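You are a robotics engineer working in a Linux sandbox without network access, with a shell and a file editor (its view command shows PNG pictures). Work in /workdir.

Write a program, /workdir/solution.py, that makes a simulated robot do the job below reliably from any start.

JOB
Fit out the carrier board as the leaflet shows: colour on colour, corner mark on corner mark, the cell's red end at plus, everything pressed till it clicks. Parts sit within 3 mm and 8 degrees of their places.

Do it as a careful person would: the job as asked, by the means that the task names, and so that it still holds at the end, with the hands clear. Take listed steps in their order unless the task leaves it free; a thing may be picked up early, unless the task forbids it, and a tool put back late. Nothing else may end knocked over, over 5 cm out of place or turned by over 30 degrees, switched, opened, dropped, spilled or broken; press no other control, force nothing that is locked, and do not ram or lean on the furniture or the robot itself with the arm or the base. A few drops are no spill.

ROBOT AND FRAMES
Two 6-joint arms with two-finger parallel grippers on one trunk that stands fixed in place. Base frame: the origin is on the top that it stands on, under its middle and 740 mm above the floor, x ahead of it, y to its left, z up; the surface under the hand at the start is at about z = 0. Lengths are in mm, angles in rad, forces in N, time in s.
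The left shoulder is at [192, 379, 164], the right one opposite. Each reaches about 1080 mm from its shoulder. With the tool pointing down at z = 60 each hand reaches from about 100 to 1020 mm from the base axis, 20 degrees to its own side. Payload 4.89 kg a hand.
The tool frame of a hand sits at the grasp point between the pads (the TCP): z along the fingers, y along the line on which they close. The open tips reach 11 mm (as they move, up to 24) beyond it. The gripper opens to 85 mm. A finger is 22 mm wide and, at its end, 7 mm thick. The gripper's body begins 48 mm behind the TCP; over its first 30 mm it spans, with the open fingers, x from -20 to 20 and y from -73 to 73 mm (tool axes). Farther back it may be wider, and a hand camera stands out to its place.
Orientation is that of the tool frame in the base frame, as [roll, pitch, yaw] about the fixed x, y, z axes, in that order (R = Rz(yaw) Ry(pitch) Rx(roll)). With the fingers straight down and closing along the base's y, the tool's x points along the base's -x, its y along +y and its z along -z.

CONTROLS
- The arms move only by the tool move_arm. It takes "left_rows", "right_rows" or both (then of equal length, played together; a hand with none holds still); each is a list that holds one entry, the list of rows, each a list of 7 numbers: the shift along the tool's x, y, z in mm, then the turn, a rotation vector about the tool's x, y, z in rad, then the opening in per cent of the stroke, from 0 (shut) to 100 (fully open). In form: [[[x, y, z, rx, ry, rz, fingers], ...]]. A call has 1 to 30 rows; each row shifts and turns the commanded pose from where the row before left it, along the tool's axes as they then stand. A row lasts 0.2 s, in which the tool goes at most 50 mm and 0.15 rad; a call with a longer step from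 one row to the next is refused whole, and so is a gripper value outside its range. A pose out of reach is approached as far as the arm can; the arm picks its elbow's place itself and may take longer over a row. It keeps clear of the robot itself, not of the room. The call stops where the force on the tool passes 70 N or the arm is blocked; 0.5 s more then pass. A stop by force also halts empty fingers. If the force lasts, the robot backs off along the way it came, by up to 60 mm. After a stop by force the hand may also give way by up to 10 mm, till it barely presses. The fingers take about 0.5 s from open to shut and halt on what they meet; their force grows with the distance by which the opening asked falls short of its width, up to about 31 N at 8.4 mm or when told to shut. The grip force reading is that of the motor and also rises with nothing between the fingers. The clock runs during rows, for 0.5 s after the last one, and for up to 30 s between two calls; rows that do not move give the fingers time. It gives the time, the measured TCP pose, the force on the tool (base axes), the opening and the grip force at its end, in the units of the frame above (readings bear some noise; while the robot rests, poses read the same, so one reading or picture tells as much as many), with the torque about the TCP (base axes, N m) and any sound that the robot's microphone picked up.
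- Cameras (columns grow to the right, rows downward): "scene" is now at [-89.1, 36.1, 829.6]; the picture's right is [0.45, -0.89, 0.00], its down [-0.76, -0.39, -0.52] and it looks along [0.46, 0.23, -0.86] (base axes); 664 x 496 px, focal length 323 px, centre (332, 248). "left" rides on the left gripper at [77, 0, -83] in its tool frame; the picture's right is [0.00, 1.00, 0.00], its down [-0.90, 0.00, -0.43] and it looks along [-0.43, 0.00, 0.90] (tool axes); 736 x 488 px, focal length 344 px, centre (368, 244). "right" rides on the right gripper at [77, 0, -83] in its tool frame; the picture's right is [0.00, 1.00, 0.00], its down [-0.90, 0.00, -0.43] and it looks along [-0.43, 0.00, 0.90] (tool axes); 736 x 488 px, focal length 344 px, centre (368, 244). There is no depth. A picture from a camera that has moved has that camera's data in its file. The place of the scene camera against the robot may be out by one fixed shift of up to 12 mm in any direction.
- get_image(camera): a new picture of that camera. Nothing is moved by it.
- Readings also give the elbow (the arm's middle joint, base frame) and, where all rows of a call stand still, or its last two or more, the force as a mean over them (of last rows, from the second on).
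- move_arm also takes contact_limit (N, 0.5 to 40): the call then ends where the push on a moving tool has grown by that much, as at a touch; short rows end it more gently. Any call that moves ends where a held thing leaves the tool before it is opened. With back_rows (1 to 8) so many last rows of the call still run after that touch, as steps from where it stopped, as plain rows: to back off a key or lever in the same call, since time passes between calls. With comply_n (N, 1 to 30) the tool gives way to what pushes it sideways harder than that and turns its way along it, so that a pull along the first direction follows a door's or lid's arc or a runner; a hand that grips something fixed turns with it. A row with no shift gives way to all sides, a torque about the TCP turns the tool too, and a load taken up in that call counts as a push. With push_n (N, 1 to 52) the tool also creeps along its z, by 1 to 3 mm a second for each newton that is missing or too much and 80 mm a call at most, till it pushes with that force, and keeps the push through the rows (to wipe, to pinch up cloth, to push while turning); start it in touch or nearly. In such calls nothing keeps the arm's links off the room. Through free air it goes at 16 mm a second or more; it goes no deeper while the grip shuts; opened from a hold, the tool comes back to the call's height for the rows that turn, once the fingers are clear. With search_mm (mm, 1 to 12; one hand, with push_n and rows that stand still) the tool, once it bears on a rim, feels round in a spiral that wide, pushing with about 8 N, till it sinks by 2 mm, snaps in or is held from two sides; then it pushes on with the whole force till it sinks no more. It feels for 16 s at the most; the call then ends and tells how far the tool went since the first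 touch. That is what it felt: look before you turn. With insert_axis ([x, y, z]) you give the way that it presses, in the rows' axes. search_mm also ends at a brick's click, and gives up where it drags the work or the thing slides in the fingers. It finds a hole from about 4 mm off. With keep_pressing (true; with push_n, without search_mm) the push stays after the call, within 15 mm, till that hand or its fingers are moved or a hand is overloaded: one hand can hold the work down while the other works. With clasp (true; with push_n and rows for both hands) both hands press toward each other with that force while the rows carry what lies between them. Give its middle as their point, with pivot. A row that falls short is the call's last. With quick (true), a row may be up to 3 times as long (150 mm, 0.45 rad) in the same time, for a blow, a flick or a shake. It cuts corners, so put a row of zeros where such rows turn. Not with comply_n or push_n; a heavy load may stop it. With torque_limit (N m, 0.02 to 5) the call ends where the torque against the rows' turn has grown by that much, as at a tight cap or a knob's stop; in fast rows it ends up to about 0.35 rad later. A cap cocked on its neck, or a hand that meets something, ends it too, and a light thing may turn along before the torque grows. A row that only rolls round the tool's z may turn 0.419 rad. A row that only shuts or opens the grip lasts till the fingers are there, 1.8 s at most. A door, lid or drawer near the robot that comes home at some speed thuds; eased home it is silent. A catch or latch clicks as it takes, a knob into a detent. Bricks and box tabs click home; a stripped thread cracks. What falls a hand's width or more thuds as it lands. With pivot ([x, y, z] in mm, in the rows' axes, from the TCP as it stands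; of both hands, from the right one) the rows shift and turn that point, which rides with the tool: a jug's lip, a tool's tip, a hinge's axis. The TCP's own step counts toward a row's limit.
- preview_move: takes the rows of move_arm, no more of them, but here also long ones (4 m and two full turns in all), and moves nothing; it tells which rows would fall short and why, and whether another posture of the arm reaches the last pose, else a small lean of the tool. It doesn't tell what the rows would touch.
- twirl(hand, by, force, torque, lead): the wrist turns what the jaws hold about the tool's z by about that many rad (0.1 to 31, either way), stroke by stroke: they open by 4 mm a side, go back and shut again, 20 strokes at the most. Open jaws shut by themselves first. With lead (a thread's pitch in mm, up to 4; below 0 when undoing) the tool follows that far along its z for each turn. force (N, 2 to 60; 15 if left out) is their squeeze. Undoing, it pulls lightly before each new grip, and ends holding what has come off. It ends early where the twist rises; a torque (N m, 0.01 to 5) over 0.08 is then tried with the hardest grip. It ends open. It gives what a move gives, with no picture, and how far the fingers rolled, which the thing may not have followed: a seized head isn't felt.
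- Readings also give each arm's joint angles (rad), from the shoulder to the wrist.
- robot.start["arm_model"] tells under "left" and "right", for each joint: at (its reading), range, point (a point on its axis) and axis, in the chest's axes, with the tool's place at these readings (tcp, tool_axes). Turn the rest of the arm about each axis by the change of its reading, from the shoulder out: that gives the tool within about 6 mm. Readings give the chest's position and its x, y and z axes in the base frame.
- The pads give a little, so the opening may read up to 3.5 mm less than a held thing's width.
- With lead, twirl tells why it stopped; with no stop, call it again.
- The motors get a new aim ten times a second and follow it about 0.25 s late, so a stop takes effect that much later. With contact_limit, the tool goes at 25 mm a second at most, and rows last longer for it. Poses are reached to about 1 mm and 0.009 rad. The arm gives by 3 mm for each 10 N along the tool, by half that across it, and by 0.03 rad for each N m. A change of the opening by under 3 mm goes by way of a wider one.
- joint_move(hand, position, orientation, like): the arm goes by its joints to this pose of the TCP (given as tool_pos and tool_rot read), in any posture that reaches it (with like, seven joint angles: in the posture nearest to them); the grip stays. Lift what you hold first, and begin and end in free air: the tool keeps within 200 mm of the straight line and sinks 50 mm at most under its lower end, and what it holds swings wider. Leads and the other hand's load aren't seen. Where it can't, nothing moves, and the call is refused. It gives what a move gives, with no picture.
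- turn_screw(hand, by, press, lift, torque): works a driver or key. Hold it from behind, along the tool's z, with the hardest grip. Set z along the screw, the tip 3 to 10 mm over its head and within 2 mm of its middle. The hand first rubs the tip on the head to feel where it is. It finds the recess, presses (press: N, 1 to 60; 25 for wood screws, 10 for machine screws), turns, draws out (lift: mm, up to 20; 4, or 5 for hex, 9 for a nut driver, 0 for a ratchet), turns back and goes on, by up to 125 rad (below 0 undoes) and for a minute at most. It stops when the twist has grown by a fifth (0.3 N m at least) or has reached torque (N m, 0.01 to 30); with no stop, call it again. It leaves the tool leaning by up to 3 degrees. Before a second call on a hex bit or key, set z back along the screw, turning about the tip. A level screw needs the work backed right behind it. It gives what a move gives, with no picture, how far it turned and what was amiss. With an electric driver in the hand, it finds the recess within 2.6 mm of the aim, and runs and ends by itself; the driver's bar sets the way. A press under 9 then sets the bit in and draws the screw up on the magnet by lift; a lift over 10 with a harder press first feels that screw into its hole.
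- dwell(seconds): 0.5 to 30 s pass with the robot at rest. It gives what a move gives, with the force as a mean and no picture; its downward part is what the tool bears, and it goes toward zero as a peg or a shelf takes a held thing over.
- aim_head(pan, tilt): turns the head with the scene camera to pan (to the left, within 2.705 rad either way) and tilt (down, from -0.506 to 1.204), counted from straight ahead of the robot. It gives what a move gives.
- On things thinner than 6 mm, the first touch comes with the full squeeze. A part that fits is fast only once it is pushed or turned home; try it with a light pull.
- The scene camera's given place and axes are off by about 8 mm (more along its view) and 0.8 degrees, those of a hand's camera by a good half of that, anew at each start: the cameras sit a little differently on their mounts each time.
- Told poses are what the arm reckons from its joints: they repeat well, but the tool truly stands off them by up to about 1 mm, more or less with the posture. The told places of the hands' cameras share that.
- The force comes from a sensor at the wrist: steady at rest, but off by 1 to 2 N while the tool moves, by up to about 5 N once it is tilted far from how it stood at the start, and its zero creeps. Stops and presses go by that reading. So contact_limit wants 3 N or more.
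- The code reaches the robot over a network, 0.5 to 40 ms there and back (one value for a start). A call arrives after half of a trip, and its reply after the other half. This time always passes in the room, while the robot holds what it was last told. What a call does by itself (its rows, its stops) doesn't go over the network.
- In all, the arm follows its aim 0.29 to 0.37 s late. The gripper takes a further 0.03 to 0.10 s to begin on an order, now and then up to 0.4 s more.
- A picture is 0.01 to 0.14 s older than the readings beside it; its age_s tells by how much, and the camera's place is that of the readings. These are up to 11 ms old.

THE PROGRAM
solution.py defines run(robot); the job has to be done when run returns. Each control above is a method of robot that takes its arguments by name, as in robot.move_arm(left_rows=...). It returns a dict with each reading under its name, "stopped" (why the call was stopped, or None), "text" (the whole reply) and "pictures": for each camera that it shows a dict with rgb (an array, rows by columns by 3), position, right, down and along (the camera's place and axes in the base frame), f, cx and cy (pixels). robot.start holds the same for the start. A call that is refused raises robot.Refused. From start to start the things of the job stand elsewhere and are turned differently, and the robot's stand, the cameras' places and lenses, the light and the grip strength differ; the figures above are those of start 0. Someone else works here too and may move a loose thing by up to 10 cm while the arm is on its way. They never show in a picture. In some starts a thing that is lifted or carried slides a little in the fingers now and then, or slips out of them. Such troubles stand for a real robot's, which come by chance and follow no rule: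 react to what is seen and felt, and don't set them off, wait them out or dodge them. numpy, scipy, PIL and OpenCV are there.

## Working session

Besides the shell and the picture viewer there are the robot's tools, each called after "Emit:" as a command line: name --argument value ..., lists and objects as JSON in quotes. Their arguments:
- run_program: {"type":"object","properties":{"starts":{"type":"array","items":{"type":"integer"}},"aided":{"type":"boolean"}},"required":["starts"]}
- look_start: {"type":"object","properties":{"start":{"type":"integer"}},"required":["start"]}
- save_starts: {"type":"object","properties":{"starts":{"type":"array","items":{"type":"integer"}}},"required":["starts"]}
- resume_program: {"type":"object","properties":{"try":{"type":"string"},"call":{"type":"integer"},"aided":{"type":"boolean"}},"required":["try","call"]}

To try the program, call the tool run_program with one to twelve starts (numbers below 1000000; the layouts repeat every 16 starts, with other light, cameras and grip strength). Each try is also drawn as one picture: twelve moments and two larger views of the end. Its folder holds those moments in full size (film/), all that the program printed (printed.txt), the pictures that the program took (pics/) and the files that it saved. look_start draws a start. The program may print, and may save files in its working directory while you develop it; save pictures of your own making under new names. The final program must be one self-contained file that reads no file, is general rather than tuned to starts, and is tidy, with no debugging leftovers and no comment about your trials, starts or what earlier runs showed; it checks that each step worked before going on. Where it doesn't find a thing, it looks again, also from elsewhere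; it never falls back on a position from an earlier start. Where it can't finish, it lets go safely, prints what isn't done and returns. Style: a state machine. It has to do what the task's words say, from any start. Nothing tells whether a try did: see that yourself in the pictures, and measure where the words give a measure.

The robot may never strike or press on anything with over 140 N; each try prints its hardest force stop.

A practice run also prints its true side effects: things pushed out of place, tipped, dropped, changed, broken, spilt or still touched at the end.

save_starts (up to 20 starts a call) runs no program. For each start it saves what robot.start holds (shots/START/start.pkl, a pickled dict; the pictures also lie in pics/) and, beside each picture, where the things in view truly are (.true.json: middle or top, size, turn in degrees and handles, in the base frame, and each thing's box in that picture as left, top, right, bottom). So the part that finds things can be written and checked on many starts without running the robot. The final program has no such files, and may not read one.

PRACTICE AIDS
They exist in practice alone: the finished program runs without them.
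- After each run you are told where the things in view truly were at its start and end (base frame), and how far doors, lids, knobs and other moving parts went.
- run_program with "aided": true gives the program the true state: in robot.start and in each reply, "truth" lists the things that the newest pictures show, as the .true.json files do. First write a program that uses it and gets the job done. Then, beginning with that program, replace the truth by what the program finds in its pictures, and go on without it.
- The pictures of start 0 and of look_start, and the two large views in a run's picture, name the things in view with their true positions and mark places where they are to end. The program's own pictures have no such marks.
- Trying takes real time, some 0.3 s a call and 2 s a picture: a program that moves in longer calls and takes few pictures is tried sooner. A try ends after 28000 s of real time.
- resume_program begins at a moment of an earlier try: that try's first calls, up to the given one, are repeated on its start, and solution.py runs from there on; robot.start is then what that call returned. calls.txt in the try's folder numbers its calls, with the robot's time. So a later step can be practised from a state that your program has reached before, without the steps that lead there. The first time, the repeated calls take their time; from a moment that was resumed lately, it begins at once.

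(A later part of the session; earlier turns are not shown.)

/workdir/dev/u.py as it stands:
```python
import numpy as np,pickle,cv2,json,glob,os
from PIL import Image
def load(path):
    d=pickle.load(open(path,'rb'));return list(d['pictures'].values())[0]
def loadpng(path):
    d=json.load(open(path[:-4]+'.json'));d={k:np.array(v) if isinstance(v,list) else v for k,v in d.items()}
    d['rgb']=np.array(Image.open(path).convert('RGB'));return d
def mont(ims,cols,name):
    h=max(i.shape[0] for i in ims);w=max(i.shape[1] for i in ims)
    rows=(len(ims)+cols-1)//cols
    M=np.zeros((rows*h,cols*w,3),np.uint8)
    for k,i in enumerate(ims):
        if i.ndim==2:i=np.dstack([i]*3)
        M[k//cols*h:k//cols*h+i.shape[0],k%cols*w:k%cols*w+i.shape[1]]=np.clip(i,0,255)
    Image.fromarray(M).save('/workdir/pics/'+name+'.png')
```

View /workdir/pics/a.png

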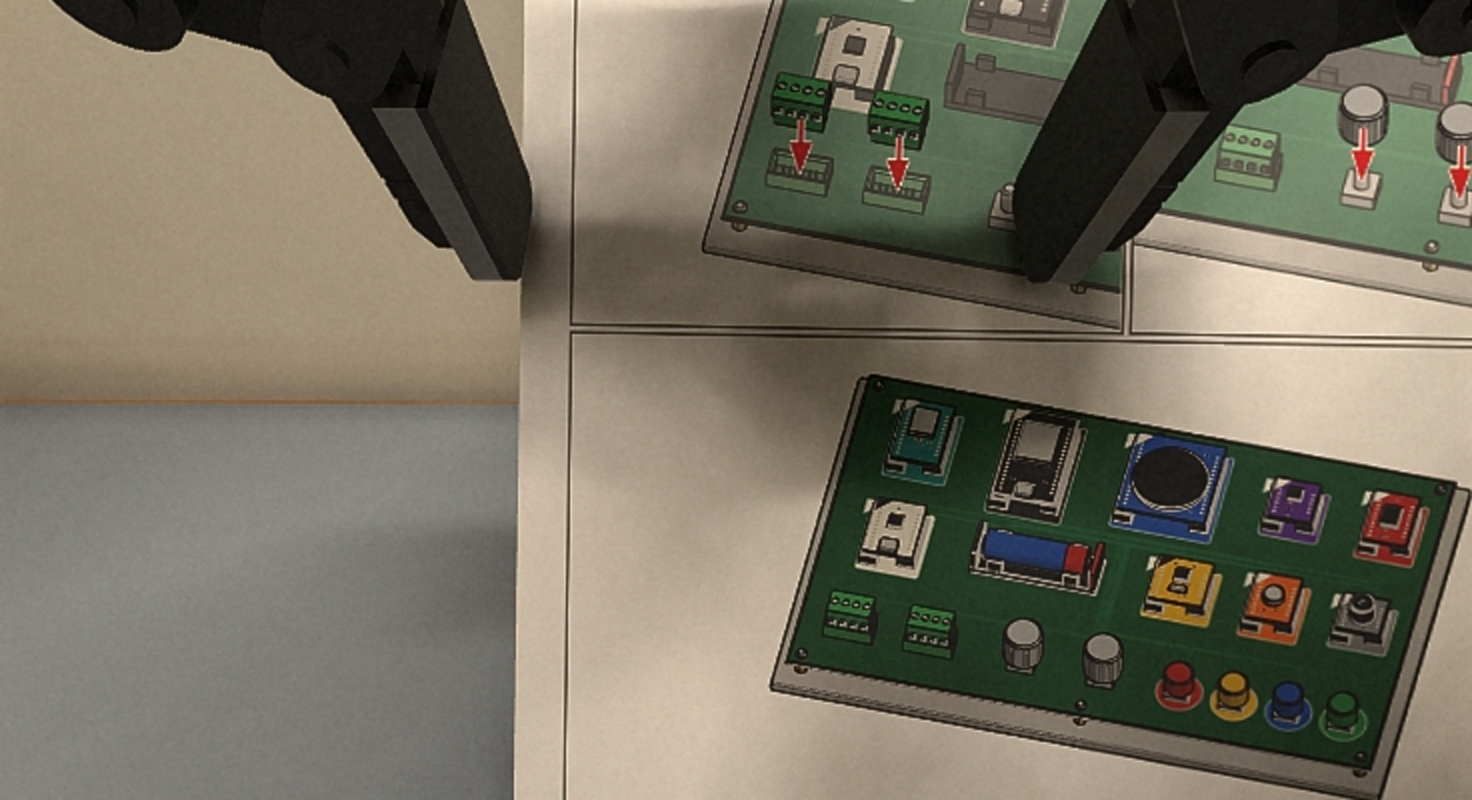

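```bash
cd /workdir; cat >> dev/u.py <<'EOF'
from scipy.spatial.transform import Rotation as Rot
from scipy.optimize import least_squares
class Cam:
    def __init__(s,p,m=np.zeros(6),df=0,k1=0,dc=(0,0)):
        R=np.column_stack([p['right'],p['down'],p['along']]);R=Rot.from_matrix(R).as_matrix()
        s.c=np.array(p['position'])+R@m[:3];s.R=R@Rot.from_rotvec(m[3:6]).as_matrix();s.f=p['f']+df;s.k1=k1;s.pp=np.array([p['cx']-.5+dc[0],p['cy']-.5+dc[1]]);s.rgb=p['rgb']
    def proj(s,X):
        q=(X-s.c)@s.R;n=q[...,:2]/np.maximum(q[...,2:],1);n=n*(1+s.k1*(n*n).sum(-1,keepdims=True));return n*s.f+s.pp
    def ray(s,uv):
        n=(uv-s.pp)/s.f;n0=n
        for i in range(4): n=n0/(1+s.k1*(n*n).sum(-1,keepdims=True))
        return np.concatenate([n,np.ones(n.shape[:-1]+(1,))],-1)@s.R.T
    def hit(s,uv,z):
        d=s.ray(np.asarray(uv,float));return s.c+d*((z-s.c[2])/d[...,2:])
def Rz(a): return Rot.from_rotvec([0,0,a]).as_matrix()
def ortho(cam,c,yaw,w,h,res,R=None):
    x=(np.arange(int(w*res))+.5)/res-w/2;y=-((np.arange(int(h*res))+.5)/res-h/2)
    X,Y=np.meshgrid(x,y);P=np.dstack([X,Y,0*X])@(Rz(yaw) if R is None else R).T+c
    uv=cam.proj(P).astype(np.float32)
    return cv2.remap(cam.rgb,uv[...,0],uv[...,1],cv2.INTER_CUBIC),uv
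EOF
cat > dev/cal.py <<'EOF'
from u import *
D='/workdir/runs/004_start14/'
names=['br%d'%i for i in range(21)]+['bl%d'%i for i in range(9)]
P=[load(D+n+'.pkl') for n in names]
for n,p in list(zip(names,P))[::3]:
    l=pickle.load(open(D+n+'.pkl','rb'))['last'];c='right' if n[1]=='r' else 'left'
    R=Rot.from_euler('xyz',l[c+'_tool_rot']).as_matrix();print(n,(R.T@(p['position']-l[c+'_tool_pos'])).round(2),Rot.from_matrix(R.T@Cam(p).R).as_euler('xyz').round(4))
sift=cv2.SIFT_create(contrastThreshold=0.02)
F=[]
for p in P:
    im,uv=ortho(Cam(p),[287,20,16],np.radians(-89),290,186,4)
    k,d=sift.detectAndCompute(cv2.cvtColor(im,cv2.COLOR_RGB2GRAY),None)
    keep=[i for i in range(len(k)) if k[i].size<9]
    pts=np.array([k[i].pt for i in keep],np.float32)-.25;d=d[keep]
    F.append((pts,d,cv2.remap(uv,pts[None,:,0],pts[None,:,1],cv2.INTER_LINEAR)[0]))
M=[]
bf=cv2.BFMatcher(crossCheck=True)
for i in range(len(P)):
    for j in range(i):
        m=bf.match(F[i][1],F[j][1]);a=np.array([x.queryIdx for x in m]);b=np.array([x.trainIdx for x in m])
        ok=np.linalg.norm(F[i][0][a]-F[j][0][b],axis=1)<70;a,b=a[ok],b[ok]
        if len(a)<25: continue
        H,inl=cv2.findHomography(F[i][0][a],F[j][0][b],cv2.RANSAC,1.6);inl=inl[:,0]>0
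        if inl.sum()>20: M.append((i,j,F[i][2][a[inl]][::max(1,inl.sum()//40)].astype(float),F[j][2][b[inl]][::max(1,inl.sum()//40)].astype(float)))
print(len(M))
def cams(x,free):
    return [Cam(p,(x[:6] if n[1]=='r' else x[6:12])+(x[21+6*i:27+6*i] if free else 0),*((x[13],x[14],x[15:17]) if n[1]=='r' else (x[17],x[18],x[19:21]))) for i,(n,p) in enumerate(zip(names,P))]
def res(x,free,intr):
    C=cams(x,free)
    r=[(C[i].hit(a,x[12])-C[j].hit(b,x[12]))[:,:2].ravel()/0.2 for i,j,a,b in M]
    return np.concatenate(r+[x[13:21]*(0 if intr else 1e4)]+([(x[21:].reshape(-1,6)/[.15,.15,.15,.0005,.0005,.0005]).ravel()] if free else []))
np.set_printoptions(suppress=True,precision=4,linewidth=150)
for free,intr in ((0,0),(0,1),(1,1),(1,0)):
    x=np.zeros(21+free*6*len(P));x[12]=16
    s=least_squares(res,x,args=(free,intr),x_scale='jac',max_nfev=8);x=s.x
    print(free,intr,'rms',np.sqrt(np.mean(s.fun**2))*.2,'\n',x[:6],x[6:12],x[12],x[13:21])
    if free: print(x[21:].reshape(-1,6).std(0))
    if free and intr: x1=x
pickle.dump((x1,x),open('/workdir/dev/cal14.pkl','wb'))
pickle.dump(cams(x1,1),open('/workdir/dev/cams14.pkl','wb'))
EOF
cd dev; time python3 cal.py; python3 -c "
import pickle
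for n in ['blue0','orange0','orange2','gl100']:
  print([l for l in pickle.load(open('/workdir/runs/004_start14/%s.pkl'%n,'rb'))['last']['text'].split('\n') if not l.startswith(('right_','chest','head','left_f','left_g'))])"
```

```text
br0 [ 77.    -0.09 -82.25] [-4.4400e-01 -2.0000e-04  1.5711e+00]
br3 [ 76.61   0.09 -82.45] [-4.4480e-01  1.0000e-04  1.5716e+00]
br6 [ 7.719e+01  1.000e-02 -8.261e+01] [-4.4340e-01  4.0000e-04  1.5718e+00]
br9 [ 7.68e+01  1.00e-02 -8.25e+01] [-4.4330e-01  1.2000e-03  1.5712e+00]
br12 [ 7.65e+01  8.00e-02 -8.27e+01] [-4.4380e-01  7.0000e-04  1.5718e+00]
br15 [ 76.87   0.28 -82.55] [-4.4550e-01  4.0000e-04  1.5718e+00]
br18 [ 76.9    0.28 -82.4 ] [-4.4360e-01  2.0000e-04  1.5716e+00]
bl0 [ 76.36   0.16 -82.8 ] [-4.4580e-01 -5.0000e-04  1.5716e+00]
bl3 [ 76.42  -0.49 -82.7 ] [-4.4520e-01  2.0000e-04  1.5722e+00]
bl6 [ 76.83   0.56 -82.85] [-4.4490e-01  2.0000e-04  1.5708e+00]
395
0 0 rms 0.5678231799478802 
 [ 5.8048 -0.1051 -0.3403  0.0019  0.0016 -0.0055] [ 1.1956 -3.3529  2.5088 -0.0005 -0.0105  0.0025] 17.16483432761753 [ 0.     -0.0002 -0.0001 -0.     -0.      0.0006 -0.      0.    ]
0 1 rms 0.5542985119919311 
 [ 5.6037 -0.2439 -0.0158  0.0033 -0.0005 -0.0051] [ 1.0774 -3.3218  3.5835 -0.0019 -0.0123  0.0028] 16.995098790004548 [-0.4324  0.0001 -1.2321 -0.6546 -1.7649 -0.0015 -0.8417  0.6819]
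1 1 rms 0.16536106094074546 
 [ 6.1133  0.4888 -1.4877  0.0006  0.0003 -0.0064] [ 0.9536 -3.5731  1.9368 -0.003  -0.0094  0.0003] 18.722494080969074 [ 1.3595 -0.      0.0531  0.6554  0.0322  0.0008 -0.0849 -0.2971]
[0.3646 0.2733 0.1887 0.001  0.0008 0.0005]
1 0 rms 0.16557724533013074 
 [ 6.097   0.3859 -0.7789  0.0023  0.0003 -0.0064] [ 0.9906 -3.5705  1.9247 -0.0035 -0.0093  0.0002] 18.447640591347295 [ 0.     -0.0001  0.      0.      0.      0.0001 -0.     -0.    ]
[0.3255 0.2577 0.2276 0.001  0.0008 0.0005]
['t: 214.0', 'left_tool_pos: [356.1, 380.9, 43.9]', 'left_tool_rot: [-3.141, -0.002, 3.021]', 'left_joint angles: [-0.333, -0.222, 0.0, 2.635, 2.412, 1.573, -0.454]', 'left_elbow: [-26.1, 383.0, 578.9]', "left joints allow a turn about the tool's z of: [2.443, -3.491]"]
['t: 226.3', 'left_tool_pos: [104.0, 139.6, 43.7]', 'left_tool_rot: [3.14, -0.004, 1.71]', 'left_joint angles: [0.925, -0.278, 0.0, 2.669, 2.389, 1.573, -0.504]', 'left_elbow: [-16.0, 509.1, 572.9]', "left joints allow a turn about the tool's z of: [2.443, -3.491]"]
['t: 229.7', 'left_tool_pos: [139.1, 198.1, 44.0]', 'left_tool_rot: [3.14, -0.002, 2.911]', 'left_joint angles: [0.625, -0.515, 0.0, 2.77, 2.253, 1.573, 0.394]', 'left_elbow: [-114.1, 536.8, 533.9]', "left hand out of reach, approached as far as the arm can: row 1 (row 1: the arm would meet the robot's body; short by 16.0 mm and 0.0 rad)", "left joints allow a turn about the tool's z of: [3.316, -2.618]"]
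['t: 235.6', 'left_tool_pos: [489.5, -2.7, 33.7]', 'left_tool_rot: [-3.14, -0.002, -3.14]', 'left_mean force: [0.12, -0.68, -0.1]', 'left_joint angles: [0.552, 0.485, 0.0, 1.826, 2.309, 1.567, 0.553]', 'left_elbow: [224.9, 310.0, 540.1]', "left joints allow a turn about the tool's z of: [3.491, -2.443]"]
real	2m18.593s
user	3m34.976s
sys	0m2.526s
```

```bash
cd /workdir/dev; cat > o1.py <<'EOF'
from u import *
C=pickle.load(open('cams14.pkl','rb'))
x1,x=pickle.load(open('cal14.pkl','rb'))
res=6
best=None
for c in C[9:21]+[C[1]]:
    im,uv=ortho(c,[287,20,x1[12]],np.radians(-89),290,186,res)
    P=c.hit(uv,x1[12]);d=np.linalg.norm(P[...,:2]-c.c[:2],axis=-1)+(100 if c is C[1] else 0)
    d[(uv[...,0]<2)|(uv[...,0]>733)|(uv[...,1]<2)|(uv[...,1]>(300 if c is not C[1] else 480))]=1e9
    if best is None: best=d;out=im
    else: m=d<best;out[m]=im[m];best=np.minimum(best,d)
Image.fromarray(out).save('board_ortho.png')
for x in range(-140,141,10):
    u=int((x+145)*res);cv2.line(out,(u,0),(u,10),(255,255,0));cv2.putText(out,str(x),(u-14,24),0,.4,(255,255,0))
for y in range(-90,91,10):
    v=int((93-y)*res);cv2.line(out,(0,v),(10,v),(255,255,0));cv2.putText(out,str(y),(12,v+4),0,.4,(255,255,0))
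mont([out],1,'a')
D='/workdir/runs/004_start14/'
T={t['name']:t for t in json.load(open('/workdir/shots/14/pics/000_scene.true.json'))['things']}
ims=[]
for n,key in [('teal','teal'),('black','black'),('blue','blue d'),('purple','purp'),('red','red'),('yellow','yellow c'),('orange','oran'),('grey','grey'),('term','green t'),('cell','blue l')]:
    t=[v for k,v in T.items() if k.startswith(key)][0];c=t['centre'][:2] if n!='yellow' else [472,341]
    for j in range(3):
        cam=Cam(load(D+'%s%d.pkl'%(n,j)),x1[:6] if n in('term','cell') else x1[6:12])
        uv=cam.proj(np.array([*c,t['centre'][2]]))
        r=int(344/((np.array([*c,10])-cam.c)@cam.R[:,2])*max(t['size'])*.72)
        ims.append(cv2.resize(cv2.getRectSubPix(cam.rgb,(2*r,2*r),tuple(uv)),(260,260),interpolation=cv2.INTER_CUBIC))
mont(ims,6,'b')
EOF
python3 o1.py
```

```text
(no output)
```

View /workdir/pics/a.png

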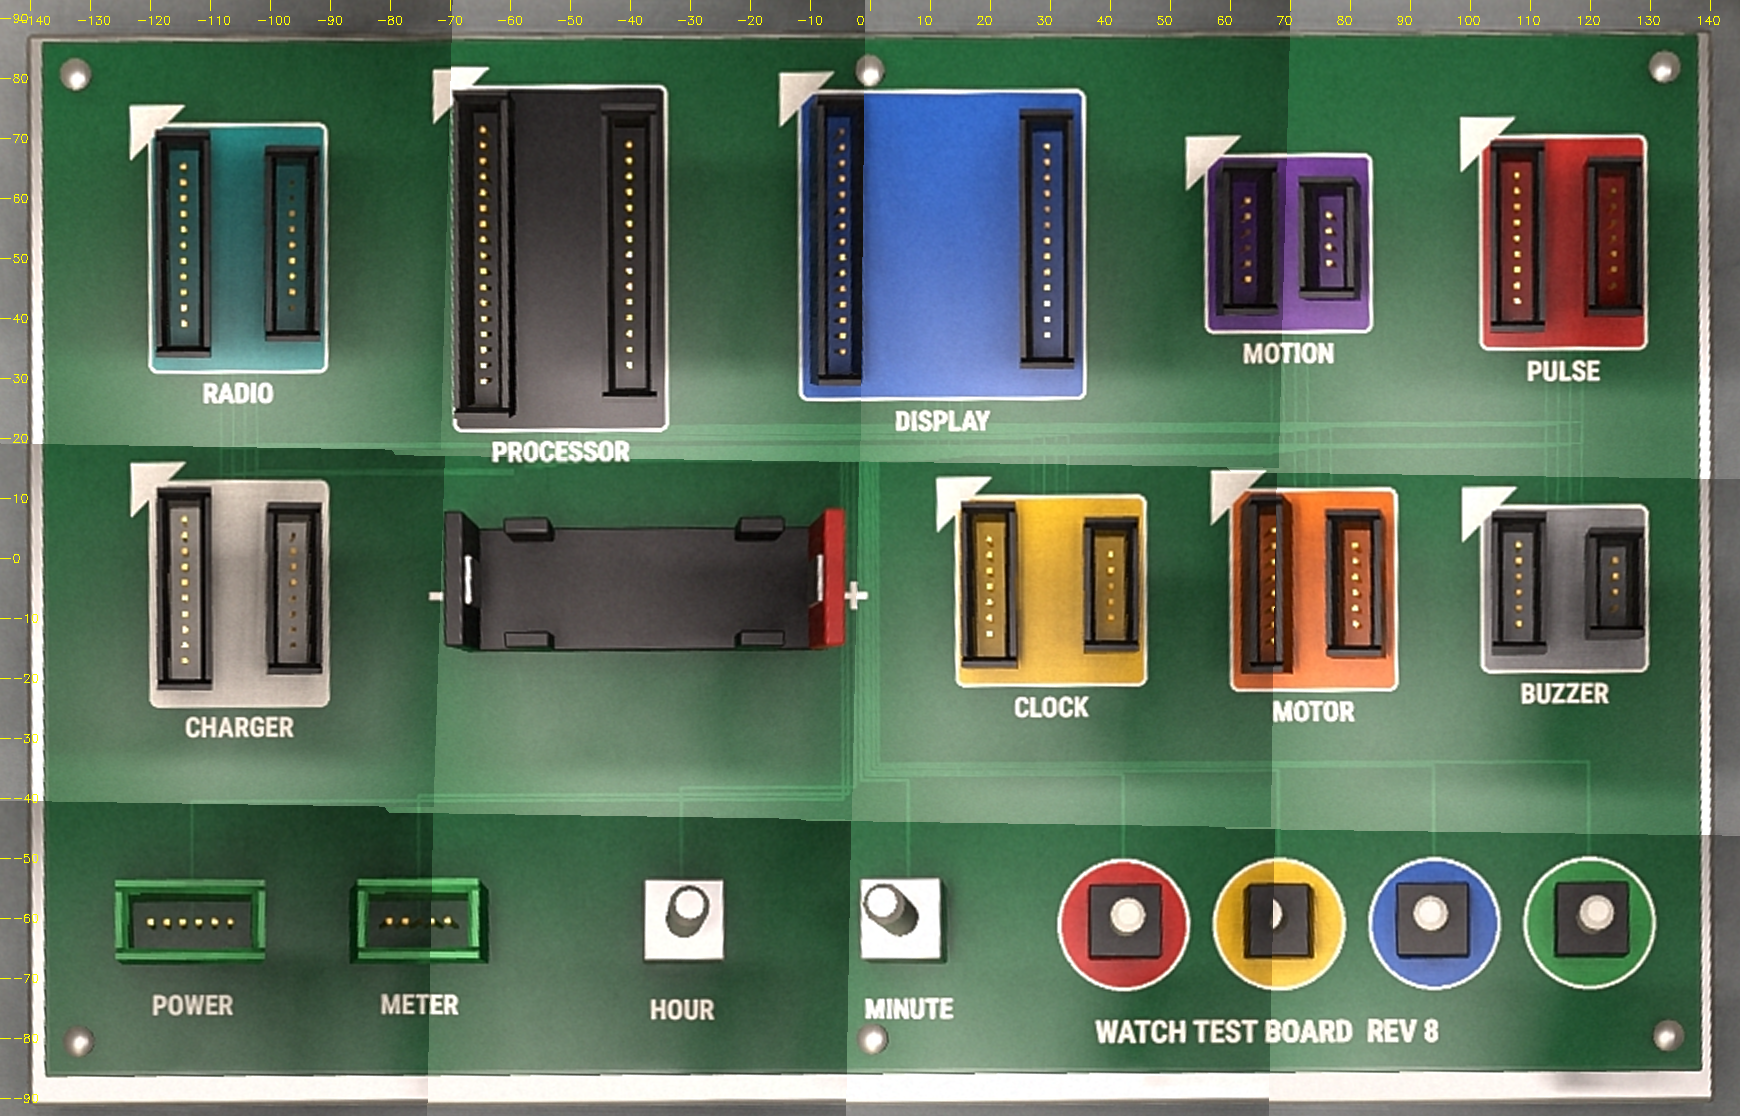

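View /workdir/pics/b.png

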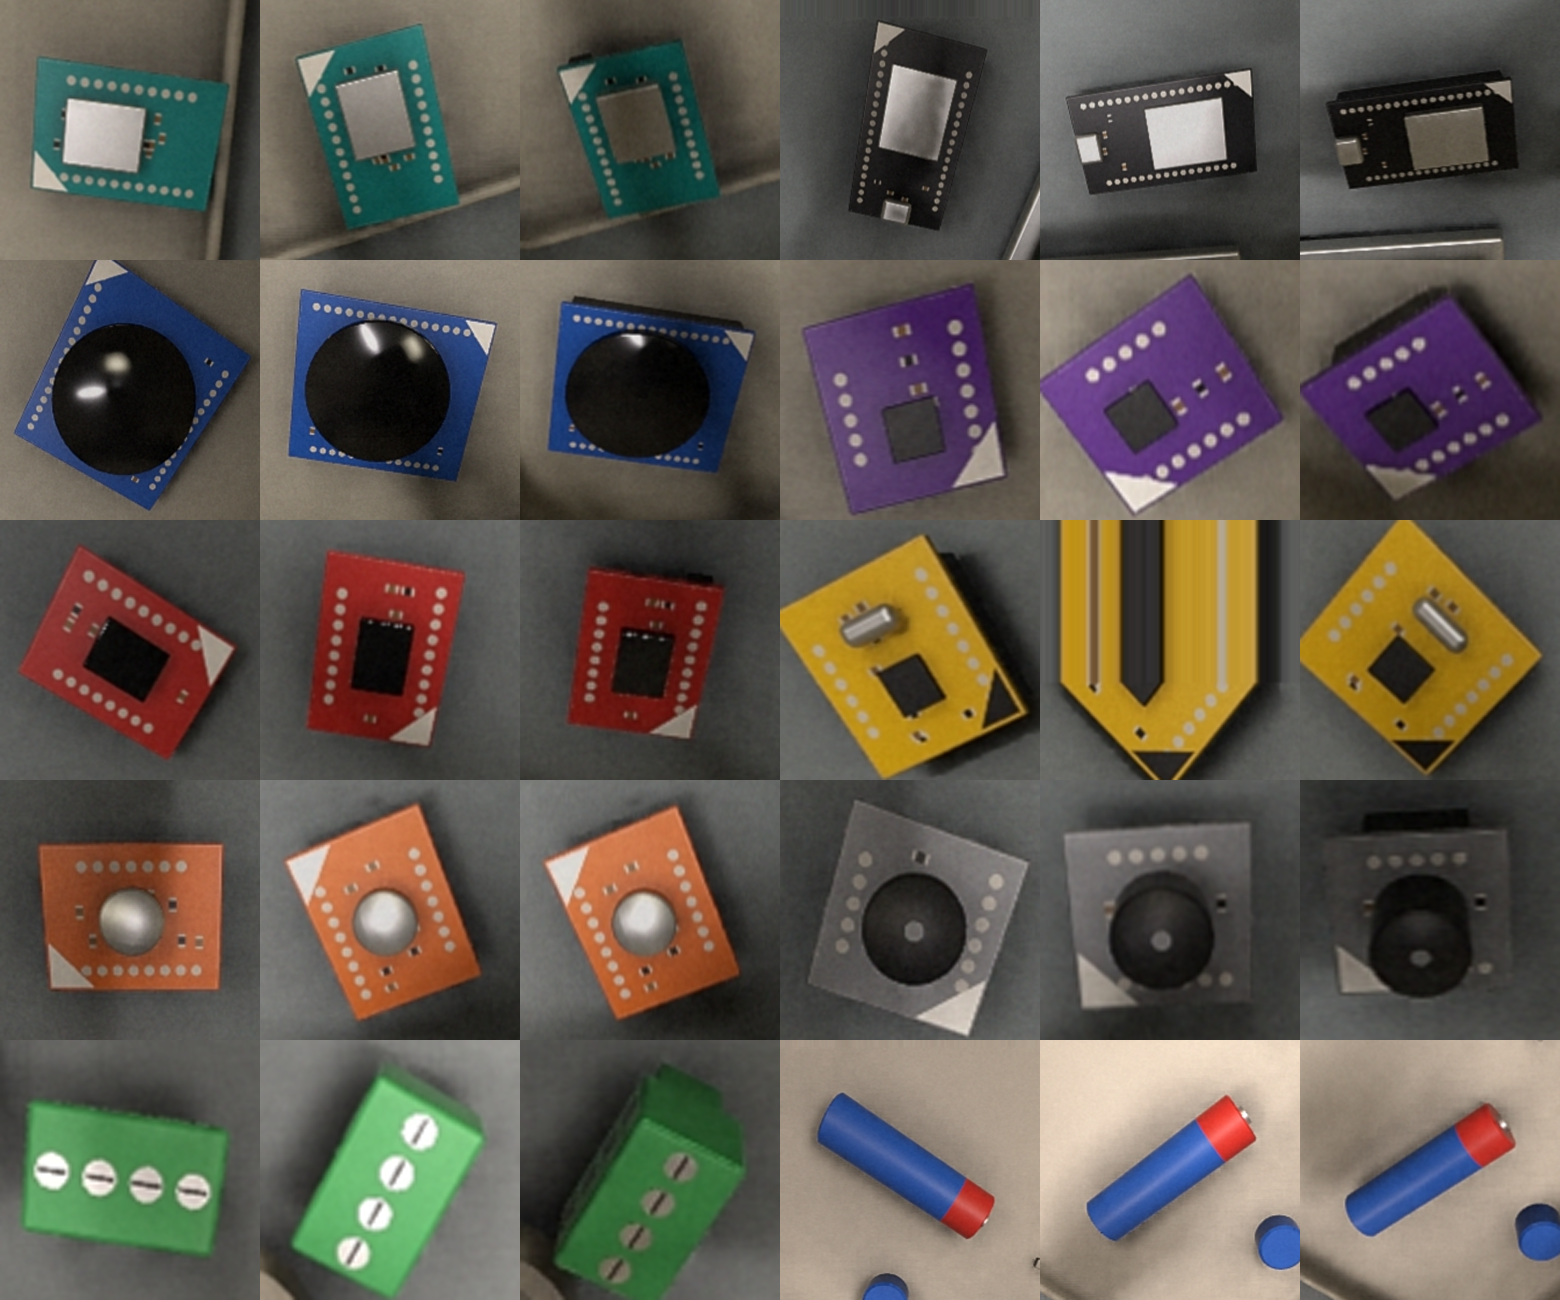

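Emit:
save_starts --starts '[16,17,18,19,20,21,22,23,24,25,26,27,28,29,30,31,32,35]'

```text
shots/16: start.pkl, pics/000_scene.true.json, pics/000_right.true.json, pics/000_left.true.json
shots/17: start.pkl, pics/000_scene.true.json, pics/000_right.true.json, pics/000_left.true.json
shots/18: start.pkl, pics/000_scene.true.json, pics/000_right.true.json, pics/000_left.true.json
shots/19: start.pkl, pics/000_scene.true.json, pics/000_right.true.json, pics/000_left.true.json
shots/20: start.pkl, pics/000_scene.true.json, pics/000_right.true.json, pics/000_left.true.json
shots/21: start.pkl, pics/000_scene.true.json, pics/000_right.true.json, pics/000_left.true.json
shots/22: start.pkl, pics/000_scene.true.json, pics/000_right.true.json, pics/000_left.true.json
shots/23: start.pkl, pics/000_scene.true.json, pics/000_right.true.json, pics/000_left.true.json
shots/24: start.pkl, pics/000_scene.true.json, pics/000_right.true.json, pics/000_left.true.json
shots/25: start.pkl, pics/000_scene.true.json, pics/000_right.true.json, pics/000_left.true.json
shots/26: start.pkl, pics/000_scene.true.json, pics/000_right.true.json, pics/000_left.true.json
shots/27: start.pkl, pics/000_scene.true.json, pics/000_right.true.json, pics/000_left.true.json
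shots/28: start.pkl, pics/000_scene.true.json, pics/000_right.true.json, pics/000_left.true.json
shots/29: start.pkl, pics/000_scene.true.json, pics/000_right.true.json, pics/000_left.true.json
shots/30: start.pkl, pics/000_scene.true.json, pics/000_right.true.json, pics/000_left.true.json
shots/31: start.pkl, pics/000_scene.true.json, pics/000_right.true.json, pics/000_left.true.json
shots/32: start.pkl, pics/000_scene.true.json, pics/000_right.true.json, pics/000_left.true.json
shots/35: start.pkl, pics/000_scene.true.json, pics/000_right.true.json, pics/000_left.true.json
```

```bash
cd /workdir/dev; python3 -c "
from u import *
np.set_printoptions(suppress=True,precision=4,linewidth=150)
D='/workdir/runs/004_start14/'
k=9
for x in (280,340,400):
  for y in (-90,-20,50,120):
    d=pickle.load(open(D+'br%d.pkl'%k,'rb'));k+=1;p=d['pictures']['right'];l=d['last']
    print(np.array(l['right_tool_pos'])-[x,y,55],l['right_tool_rot'],p['position']-[x,y,55],p['along'],p['right'])
for s in list(range(16,33))+[35]:
    T=json.load(open(f'../shots/{s}/pics/000_scene.true.json'))['things'];d=pickle.load(open(f'../shots/{s}/start.pkl','rb'))
    print(s,T[0]['centre'],T[0]['yaw'],T[1]['centre'],d['left_tool_pos'],d['right_tool_pos'],d['pictures']['scene']['position'],d['head pan, tilt'])
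"
```

```text
[ 0.5  0.3 -1.4] [-3.141, 0.0, 3.141] [-76.3   0.4  81.1] [ 0.4289  0.0001 -0.9033] [0.001  1.     0.0007]
[ 0.9  0.7 -1.4] [-3.138, 0.0, 3.14] [-75.9   0.8  81.1] [ 0.4294 -0.004  -0.9031] [ 0.0024  1.     -0.0033]
[ 0.9  1.4 -1.1] [-3.14, 0.0, 3.14] [-75.9   1.9  81.3] [ 0.4296 -0.0034 -0.903 ] [ 0.0025  1.     -0.0025]
[ 1.1  0.5 -1.5] [-3.138, 0.0, 3.14] [-75.4   1.   81.2] [ 0.4294 -0.0038 -0.9031] [ 0.0026  1.     -0.0029]
[ 0.4  0.9 -1.2] [3.138, -0.002, 3.14] [-76.5   0.6  81.4] [ 0.429   0.0024 -0.9033] [0.0022 1.     0.0038]
[ 0.3  1.2 -1.5] [-3.138, 0.0, 3.14] [-76.4   1.5  80.9] [ 0.4295 -0.004  -0.9031] [ 0.0024  1.     -0.0033]
[ 0.4  0.4 -1.8] [-3.138, -0.002, 3.14] [-76.3   1.1  80.9] [ 0.4291 -0.004  -0.9033] [ 0.0026  1.     -0.0032]
[ 1.4  0.9 -1.7] [-3.138, -0.002, 3.14] [-75.6   1.3  80.8] [ 0.429  -0.0039 -0.9033] [ 0.0024  1.     -0.0032]
[ 0.   0.4 -1.6] [3.138, -0.002, 3.14] [-76.8   0.3  80.9] [ 0.4291  0.0017 -0.9033] [0.0026 1.     0.0032]
[ 0.8  0.2 -1.5] [-3.138, 0.0, 3.14] [-76.1   0.9  80.9] [ 0.4292 -0.0041 -0.9032] [ 0.0024  1.     -0.0034]
[ 0.5  0.8 -1.5] [-3.138, -0.002, 3.14] [-76.5   1.2  81. ] [ 0.4289 -0.0042 -0.9033] [ 0.0021  1.     -0.0036]
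[ 1.3  0.5 -1.5] [-3.138, 0.0, 3.14] [-75.6   0.9  81.1] [ 0.4291 -0.0039 -0.9033] [ 0.0026  1.     -0.0031]
16 [502.0, 318.0, 18.0] -135.0 [423.0, 443.0, 7.0] [159.7, 799.8, 265.3] [469.3, 70.3, 239.5] [-86.7  25.6 827.8] [0.335, 1.051]
17 [382.0, -59.0, 18.0] -89.0 [575.0, 209.0, 7.0] [521.9, 205.9, 312.3] [643.8, -349.8, 335.1] [-86.1  -3.5 824.7] [-0.047, 1.091]
18 [380.0, -66.0, 18.0] -98.0 [296.0, 293.0, 11.0] [560.2, 27.3, 265.5] [525.2, -463.5, 266.2] [-87.    4.5 824. ] [0.063, 1.103]
19 [316.0, 529.0, 18.0] -144.0 [230.0, 798.0, 10.0] [207.9, 914.5, 240.7] [471.0, 56.0, 281.4] [-98.8  68.7 843.6] [0.843, 0.864]
20 [380.0, 27.0, 18.0] -94.0 [525.0, 201.0, 7.0] [526.5, 370.3, 245.2] [534.8, -170.6, 303.9] [-86.   -5.3 824.9] [-0.072, 1.089]
21 [369.0, -57.0, 18.0] -93.0 [574.0, 153.0, 7.0] [534.7, 169.6, 311.0] [511.3, -231.5, 265.2] [-85.   -6.  825.8] [-0.079, 1.077]
22 [352.0, 21.0, 18.0] 95.0 [212.0, 211.0, 7.0] [530.6, 181.0, 313.6] [533.1, -176.0, 340.1] [-87.9  14.9 824.4] [0.204, 1.096]
23 [300.0, 87.0, 18.0] 178.0 [347.0, 469.0, 8.0] [552.3, 327.8, 302.6] [558.4, -56.0, 347.2] [-89.3  10.7 822.7] [0.15, 1.121]
24 [381.0, -57.0, 18.0] -93.0 [324.0, 286.0, 11.0] [548.4, 116.6, 342.8] [493.3, -267.0, 341.1] [-87.5 -13.3 824.4] [-0.183, 1.096]
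25 [371.0, 132.0, 18.0] -89.0 [428.0, 395.0, 11.0] [530.4, 447.9, 281.4] [557.5, -65.2, 274.8] [-85.9  15.8 826.3] [0.211, 1.072]
26 [377.0, -124.0, 18.0] -180.0 [228.0, 27.0, 7.0] [552.0, 103.1, 285.2] [541.4, -421.2, 317.2] [-85.8 -10.8 825.5] [-0.145, 1.08]
27 [380.0, 30.0, 18.0] -90.0 [253.0, -7.0, 7.0] [495.9, 333.2, 271.9] [625.0, -100.0, 273.9] [-74.3  -7.7 836.3] [-0.089, 0.948]
28 [311.0, -87.0, 18.0] 164.0 [515.0, -123.0, 7.0] [543.5, 140.0, 247.9] [567.3, -335.5, 259.4] [-88.5 -16.9 824.2] [-0.232, 1.098]
29 [312.0, 77.0, 18.0] -176.0 [485.0, 280.0, 11.0] [558.9, 389.4, 306.7] [613.8, -103.4, 246.5] [-84.2   7.  826.5] [0.093, 1.068]
30 [287.0, 20.0, 18.0] -89.0 [367.0, 429.0, 11.0] [616.8, 296.1, 340.1] [544.4, -135.4, 306.5] [-92.   18.1 821.8] [0.26, 1.133]
31 [380.0, -20.0, 18.0] -90.0 [283.0, 266.0, 11.0] [579.8, 360.6, 290.1] [522.8, -204.6, 267.5] [-86.6  -2.1 824.2] [-0.028, 1.098]
32 [502.0, 318.0, 18.0] -135.0 [423.0, 443.0, 7.0] [155.7, 797.5, 315.1] [473.1, 37.8, 279.7] [-95.9  48.7 830.6] [0.649, 1.016]
35 [316.0, 529.0, 18.0] -144.0 [230.0, 798.0, 10.0] [207.3, 921.7, 292.2] [552.7, 96.2, 244.3] [-100.8   56.3  831.8] [0.759, 1.002]
```

```bash
cd /workdir; cat > dev/base2.py <<'EOF'
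import numpy as np, pickle, cv2
from scipy.spatial.transform import Rotation as Rot
pi=np.pi
def wrap(a): return (a+pi)%(2*pi)-pi
def down(yaw,tilt=0.0):
    c,s=np.cos(yaw),np.sin(yaw)
    return np.array([[c,s,0],[s,-c,0],[0,0,-1.0]])@Rot.from_rotvec([0,tilt,0]).as_matrix()
def ext(w): return np.sqrt(57.15**2-(w/2-5)**2)-32.4
def odd(r): return [l for l in r['text'].split('\n') if not l.startswith(('left_','right_','chest','head','t:','left joints','right joints'))]
class Arm:
    def __init__(s,robot,side):
        s.r=robot;s.side=side;s.last=robot.start;s.g=min(100,robot.start[side+'_grip_width']/.85);s.base=np.array([60,420 if side=='left' else -420])
    @property
    def p(s): return np.array(s.last[s.side+'_tool_pos'])
    @property
    def R(s): return Rot.from_euler('xyz',s.last[s.side+'_tool_rot']).as_matrix()
    @property
    def F(s): return np.array(s.last[s.side+'_force'])
    @property
    def w(s): return s.last[s.side+'_grip_width']
    def rows(s,rows,**kw):
        for i in range(0,len(rows),30):
            s.last=s.r.move_arm(**{s.side+'_rows':[[[float(v) for v in r]+[float(s.g)] for r in rows[i:i+30]]]},**kw)
            if odd(s.last): print('  !',s.last['t'],odd(s.last))
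            if s.last['stopped']:break
        return s.last
    def rel(s,R,p):
        d=np.array(p[:2])-s.base;az=np.arctan2(d[1],d[0])+(.3 if s.side=='left' else -.3)
        return az+pi+wrap(np.arctan2(R[1,0],R[0,0])-az-pi)
    def go(s,p=None,yaw=None,w=None,step=40,hold=1,tilt=0,**kw):
        p0,R0=s.p,s.R;y0=s.rel(R0,p0)
        p=p0 if p is None else np.array(p,float);y1=y0 if yaw is None else s.rel(down(yaw),p)
        if w is not None:s.g=w/.85
        n=int(max(1,np.ceil(np.linalg.norm(p-p0)/step),np.ceil(abs(y1-y0)/.14)))
        rows=[];Rc=R0
        for i in range(1,n+1):
            Rn=down(y0+(y1-y0)*i/n) if yaw is not None else Rc
            rows.append([*(Rc.T@(p-p0)/n),*Rot.from_matrix(Rc.T@Rn).as_rotvec()]);Rc=Rn
        return s.rows(rows+[[0]*6]*hold,**kw)
    def grip(s,w,n=3):
        s.g=w/.85;s.rows([[0]*6]*n)
    def dz(s,d,step=30,hold=0,**kw):
        n=int(np.ceil(abs(d)/step));return s.rows([[0,0,d/n,0,0,0]]*n+[[0]*6]*hold,**kw)
def shot(A,name):
    d=dict(A.r.get_image(camera=A.side));d['last']={k:v for k,v in A.last.items() if k!='pictures'}
    pickle.dump(d,open(name+'.pkl','wb'));return d
def Rz(a): return Rot.from_rotvec([0,0,a]).as_matrix()
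EOF
cat dev/base2.py > solution.py; cat >> solution.py <<'EOF'
BY=np.radians(-88.77);BC=np.array([287.4,19.7,18])
def find(A,key,near,name):
    d=shot(A,name);T=[t for t in d['truth'] if t['name'].startswith(key)]
    return min(T,key=lambda t:np.hypot(t['centre'][0]-near[0],t['centre'][1]-near[1])) if T else None
def job(A,key,xy,yaw,z0,site,w,gyaw,tip,start,off=(0,0)):
    n=key.replace(' ','_')+str(site[0]);print('=====',key)
    yaw=np.radians(yaw)
    A.go([*xy,90],yaw+gyaw,w=w+12);t=find(A,key,xy,n+'_a')
    if t: xy=t['centre'][:2];yaw=np.radians(t['yaw']) if abs(gyaw)>0 and w!=18 and 'but' not in key else yaw
    A.go([*xy,z0+tip+ext(w)+20],yaw+gyaw);A.go([*xy,z0+tip+ext(w)]);A.grip(0);print('grip',A.w,A.last[A.side+'_grip_force'],A.F,A.p);zg=A.p[2]-z0;shot(A,n+'_b')
    A.dz(-60,hold=1);print(A.w,find(A,key,xy,n+'_c'))
    P=BC+Rz(BY)@[site[0]+off[0],site[1]+off[1],0]
    A.go([*P[:2],A.p[2]],BY+gyaw);A.go(P+[0,0,zg+start+3],BY+gyaw);A.go(P+[0,0,zg+start]);print('target',P.round(1),A.p,find(A,key,P,n+'_d'))
    for i in range(40):
        A.dz(1);print('   %.1f %s'%(A.p[2]-zg-18,A.F),end=';') if np.linalg.norm(A.F)>1.5 else None
        if A.F[2]>35:break
    print();shot(A,n+'_e');A.grip(w+6);A.dz(-50,hold=1);print(find(A,key,P,n+'_f'))
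def run(robot):
    L=Arm(robot,'left');R=Arm(robot,'right')
    R.go([450,-450,300]);L.go([450,300,300])
    job(L,'blue d',(287,391),52,4,(12,52),42,pi/2,6.5,12)
    job(L,'purple',(262,241),-118,4,(70,52),24,pi,6.5,12)
    job(L,'red p',(463,264),-51,0,(116,52),22,-pi/2,7.5,12,(1,0))
    job(L,'black',(149,140),5,0,(-52,50),30,-pi/2,6.5,12,(0,1))
    L.go([450,300,200]);L.go([450,450,300]);R.go([400,-300,120])
    job(R,'green t',(117,-144),161,0,(-114,-62),13,pi,11,12)
    job(R,'knur',(390,-283),-90,4,(-32,-62),18,-pi/2,5,23)
    job(R,'blue but',(386,-332),0,4,(94,-62),14,pi,2.5,16)
    job(R,'blue l',(347,-335),75,4,(-38,-6),14,pi,3,20)
EOF
```

```text
(no output)
```

Emit:
run_program --starts '[14]' --aided true

```text
start 14: the program ran to its end; ended at 366 s after 381 calls; force stops 0; side effects: none; picture: runs/006_start14/film.png
truly, at the start (base frame, mm): green carrier board middle [287.0, 20.0, 18.0], turned -89.0 degrees; teal radio module middle [367.0, 429.0, 11.0], turned 174.0 degrees; black processor module middle [149.0, 140.0, 7.0], turned 5.0 degrees; blue display module middle [287.0, 391.0, 11.0], turned 52.0 degrees; purple motion sensor module middle [262.0, 241.0, 10.0], turned -118.0 degrees; red pulse sensor module middle [463.0, 264.0, 6.0], turned -51.0 degrees; yellow clock module middle [471.0, 400.0, 7.0], turned -69.0 degrees; orange vibration module middle [90.0, 204.0, 7.0], turned 98.0 degrees; grey buzzer module middle [82.0, 130.0, 10.0], turned 166.0 degrees; green terminal block middle [117.0, -144.0, 10.0], turned 161.0 degrees; knurled silver knob middle [128.0, -49.0, 8.0], turned 132.0 degrees; knurled silver knob middle [390.0, -283.0, 12.0], turned 85.0 degrees; yellow button cap middle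 [115.0, -239.0, 5.0], turned -12.0 degrees; blue button cap middle [386.0, -332.0, 9.0], turned 81.0 degrees; green button cap middle [158.0, -350.0, 9.0], turned -116.0 degrees; blue lithium cell middle [347.0, -335.0, 11.0], turned 75.0 degrees
truly, at the end (base frame, mm): green carrier board middle [287.0, 20.0, 18.0], turned -89.0 degrees; teal radio module middle [367.0, 429.0, 11.0], turned 174.0 degrees; black processor module middle [107.0, 132.0, 7.0], turned -170.0 degrees; blue display module middle [287.0, 391.0, 11.0], turned 52.0 degrees; purple motion sensor module middle [341.0, -49.0, 25.0], turned -88.0 degrees; red pulse sensor module middle [342.0, -95.0, 25.0], turned -89.0 degrees; yellow clock module middle [471.0, 400.0, 7.0], turned -69.0 degrees; orange vibration module middle [90.0, 204.0, 7.0], turned 98.0 degrees; grey buzzer module middle [79.0, 129.0, 10.0], turned 173.0 degrees; green terminal block middle [223.0, 133.0, 29.0], turned -89.0 degrees; green terminal block middle [107.0, -310.0, 10.0], turned 6.0 degrees; knurled silver knob middle [128.0, -49.0, 8.0], turned 132.0 degrees; knurled silver knob middle [224.0, 51.0, 33.0], turned 76.0 degrees; yellow button cap middle [115.0, -239.0, 5.0], turned -12.0 degrees; green button cap middle [158.0, -350.0, 9.0], turned -116.0 degrees; blue lithium cell middle [280.0, 58.0, 29.0], turned -89.0 degrees
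8 24.8];   3.3 [-3.  -5.2 24.5];   2.3 [-3.2 -5.1 24.7];   1.5 [-3.2 -4.8 25.2];   0.7 [-2.6 -8.3 25.5];   -0.3 [-2.5 -9.  26.2];   -0.7 [-3.3 -5.9 25.8];   -2.8 [-2.2 -9.2 25.8];   -3.3 [ 0. -9. 26.];   -4.4 [ 0.  -8.8 26.1];   -4.9 [-0.4 -9.3 28.1];   -4.9 [-0.5 -9.6 30.6];   -4.9 [ -0.3 -10.3  32.5];
{'name': 'knurled silver knob', 'centre': [224.0, 51.0, 33.0], 'size': [18.0, 18.0, 16.0], 'yaw': 76.0, 'tilt': 0, 'foot_top_z': [25.0, 41.0]}
===== blue but
grip 13.5 43.7 [0.6 0.  0.7] [ 386.2 -331.9   31.2]
13.5 {'name': 'blue button cap', 'centre': [386.0, -332.0, 69.0], 'size': [14.0, 14.0, 10.0], 'yaw': 80.0, 'tilt': 2, 'foot_top_z': [64.0, 74.0]}
target [227.4 -75.6  18. ] [227.5 -75.3  60.7] {'name': 'blue button cap', 'centre': [227.0, -75.0, 39.0], 'size': [14.0, 14.0, 10.0], 'yaw': -9.0, 'tilt': 2, 'foot_top_z': [34.0, 44.0]}
   5.6 [ 0.3 -0.3  3. ];   5.5 [-0.3 -0.6  6.2];   5.5 [-0.1 -0.7  6. ];   5.3 [-0.9 -1.6  9.1];  ! 307.5 ['heard: snap']
   4.4 [-2.1 -3.4 10.5];   4.4 [-2.4 -2.5 12.8];   4.4 [-2.4 -2.9 15.6];   4.4 [-3.1 -3.5 18.6];   4.3 [-3.5 -4.3 21.6];   4.3 [-4.3 -4.8 24.2];   4.3 [-5.  -5.3 27.3];   4.3 [-5.6 -5.8 30.1];   4.3 [-6.  -6.4 33. ];   4.2 [-6.4 -7.  35.5];
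{'name': 'blue button cap', 'centre': [227.0, -75.0, 28.0], 'size': [14.0, 14.0, 10.0], 'yaw': -8.0, 'tilt': 0, 'foot_top_z': [23.0, 33.0]}
===== blue l
grip 14.0 43.9 [ 0.4 -0.3  1. ] [ 347.3 -335.4   31.5]
14.0 {'name': 'blue lithium cell', 'centre': [347.0, -335.0, 71.0], 'size': [50.0, 14.0, 14.0], 'yaw': 75.0, 'tilt': 5, 'foot_top_z': [63.0, 79.0]}
target [280.6  57.6  18. ] [280.7  57.7  65.7] {'name': 'blue lithium cell', 'centre': [281.0, 57.0, 45.0], 'size': [50.0, 14.0, 14.0], 'yaw': -89.0, 'tilt': 5, 'foot_top_z': [38.0, 53.0]}
   10.3 [0.  2.6 1.8];   10.1 [-0.2  0.2  3.3];   9.8 [-0.6 -0.7  5.8];   9.4 [-1.2 -1.4  8. ];   9.3 [-0.9 -1.8  8.9];   9.1 [-1.7 -2.3 10.8];   8.6 [-2.  -2.7 13.2];   8.4 [-2.  -3.  13.8];   8.0 [-2.8 -3.2 15.8];  ! 351.2 ['heard: snap']
   4.9 [-1.9 -2.1 12.1];   4.4 [-1.7 -2.5 12.9];   4.4 [-2.1 -2.7 14.6];   4.3 [-2.2 -3.5 16.9];   4.2 [-2.7 -3.8 19.5];   4.1 [-3.5 -4.7 22.3];   4.0 [-3.7 -5.3 24.5];   2.8 [-3.6 -4.8 24.4];   2.7 [-4.  -2.4 24.2];   2.6 [-4.5 -2.8 26.7];   2.5 [-4.9 -3.4 29. ];   2.1 [-5.3 -4.  30.7];   1.3 [-5.8 -4.4 32.7];   1.3 [-6.1 -5.  34.2];   1.3 [-6.6 -5.6 37. ];
{'name': 'blue lithium cell', 'centre': [280.0, 58.0, 29.0], 'size': [50.0, 14.0, 14.0], 'yaw': -89.0, 'tilt': 9, 'foot_top_z': [21.0, 38.0]}
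```

```bash
cd /workdir; sed -E "s/'name': '[^']*', //; s/'size': [^]]*\], //; s/, 'box': [^]]*\]//; s/ +/ /g" runs/005*/printed.txt
```

```text
sed: can't read runs/005*/printed.txt: No such file or directory
```

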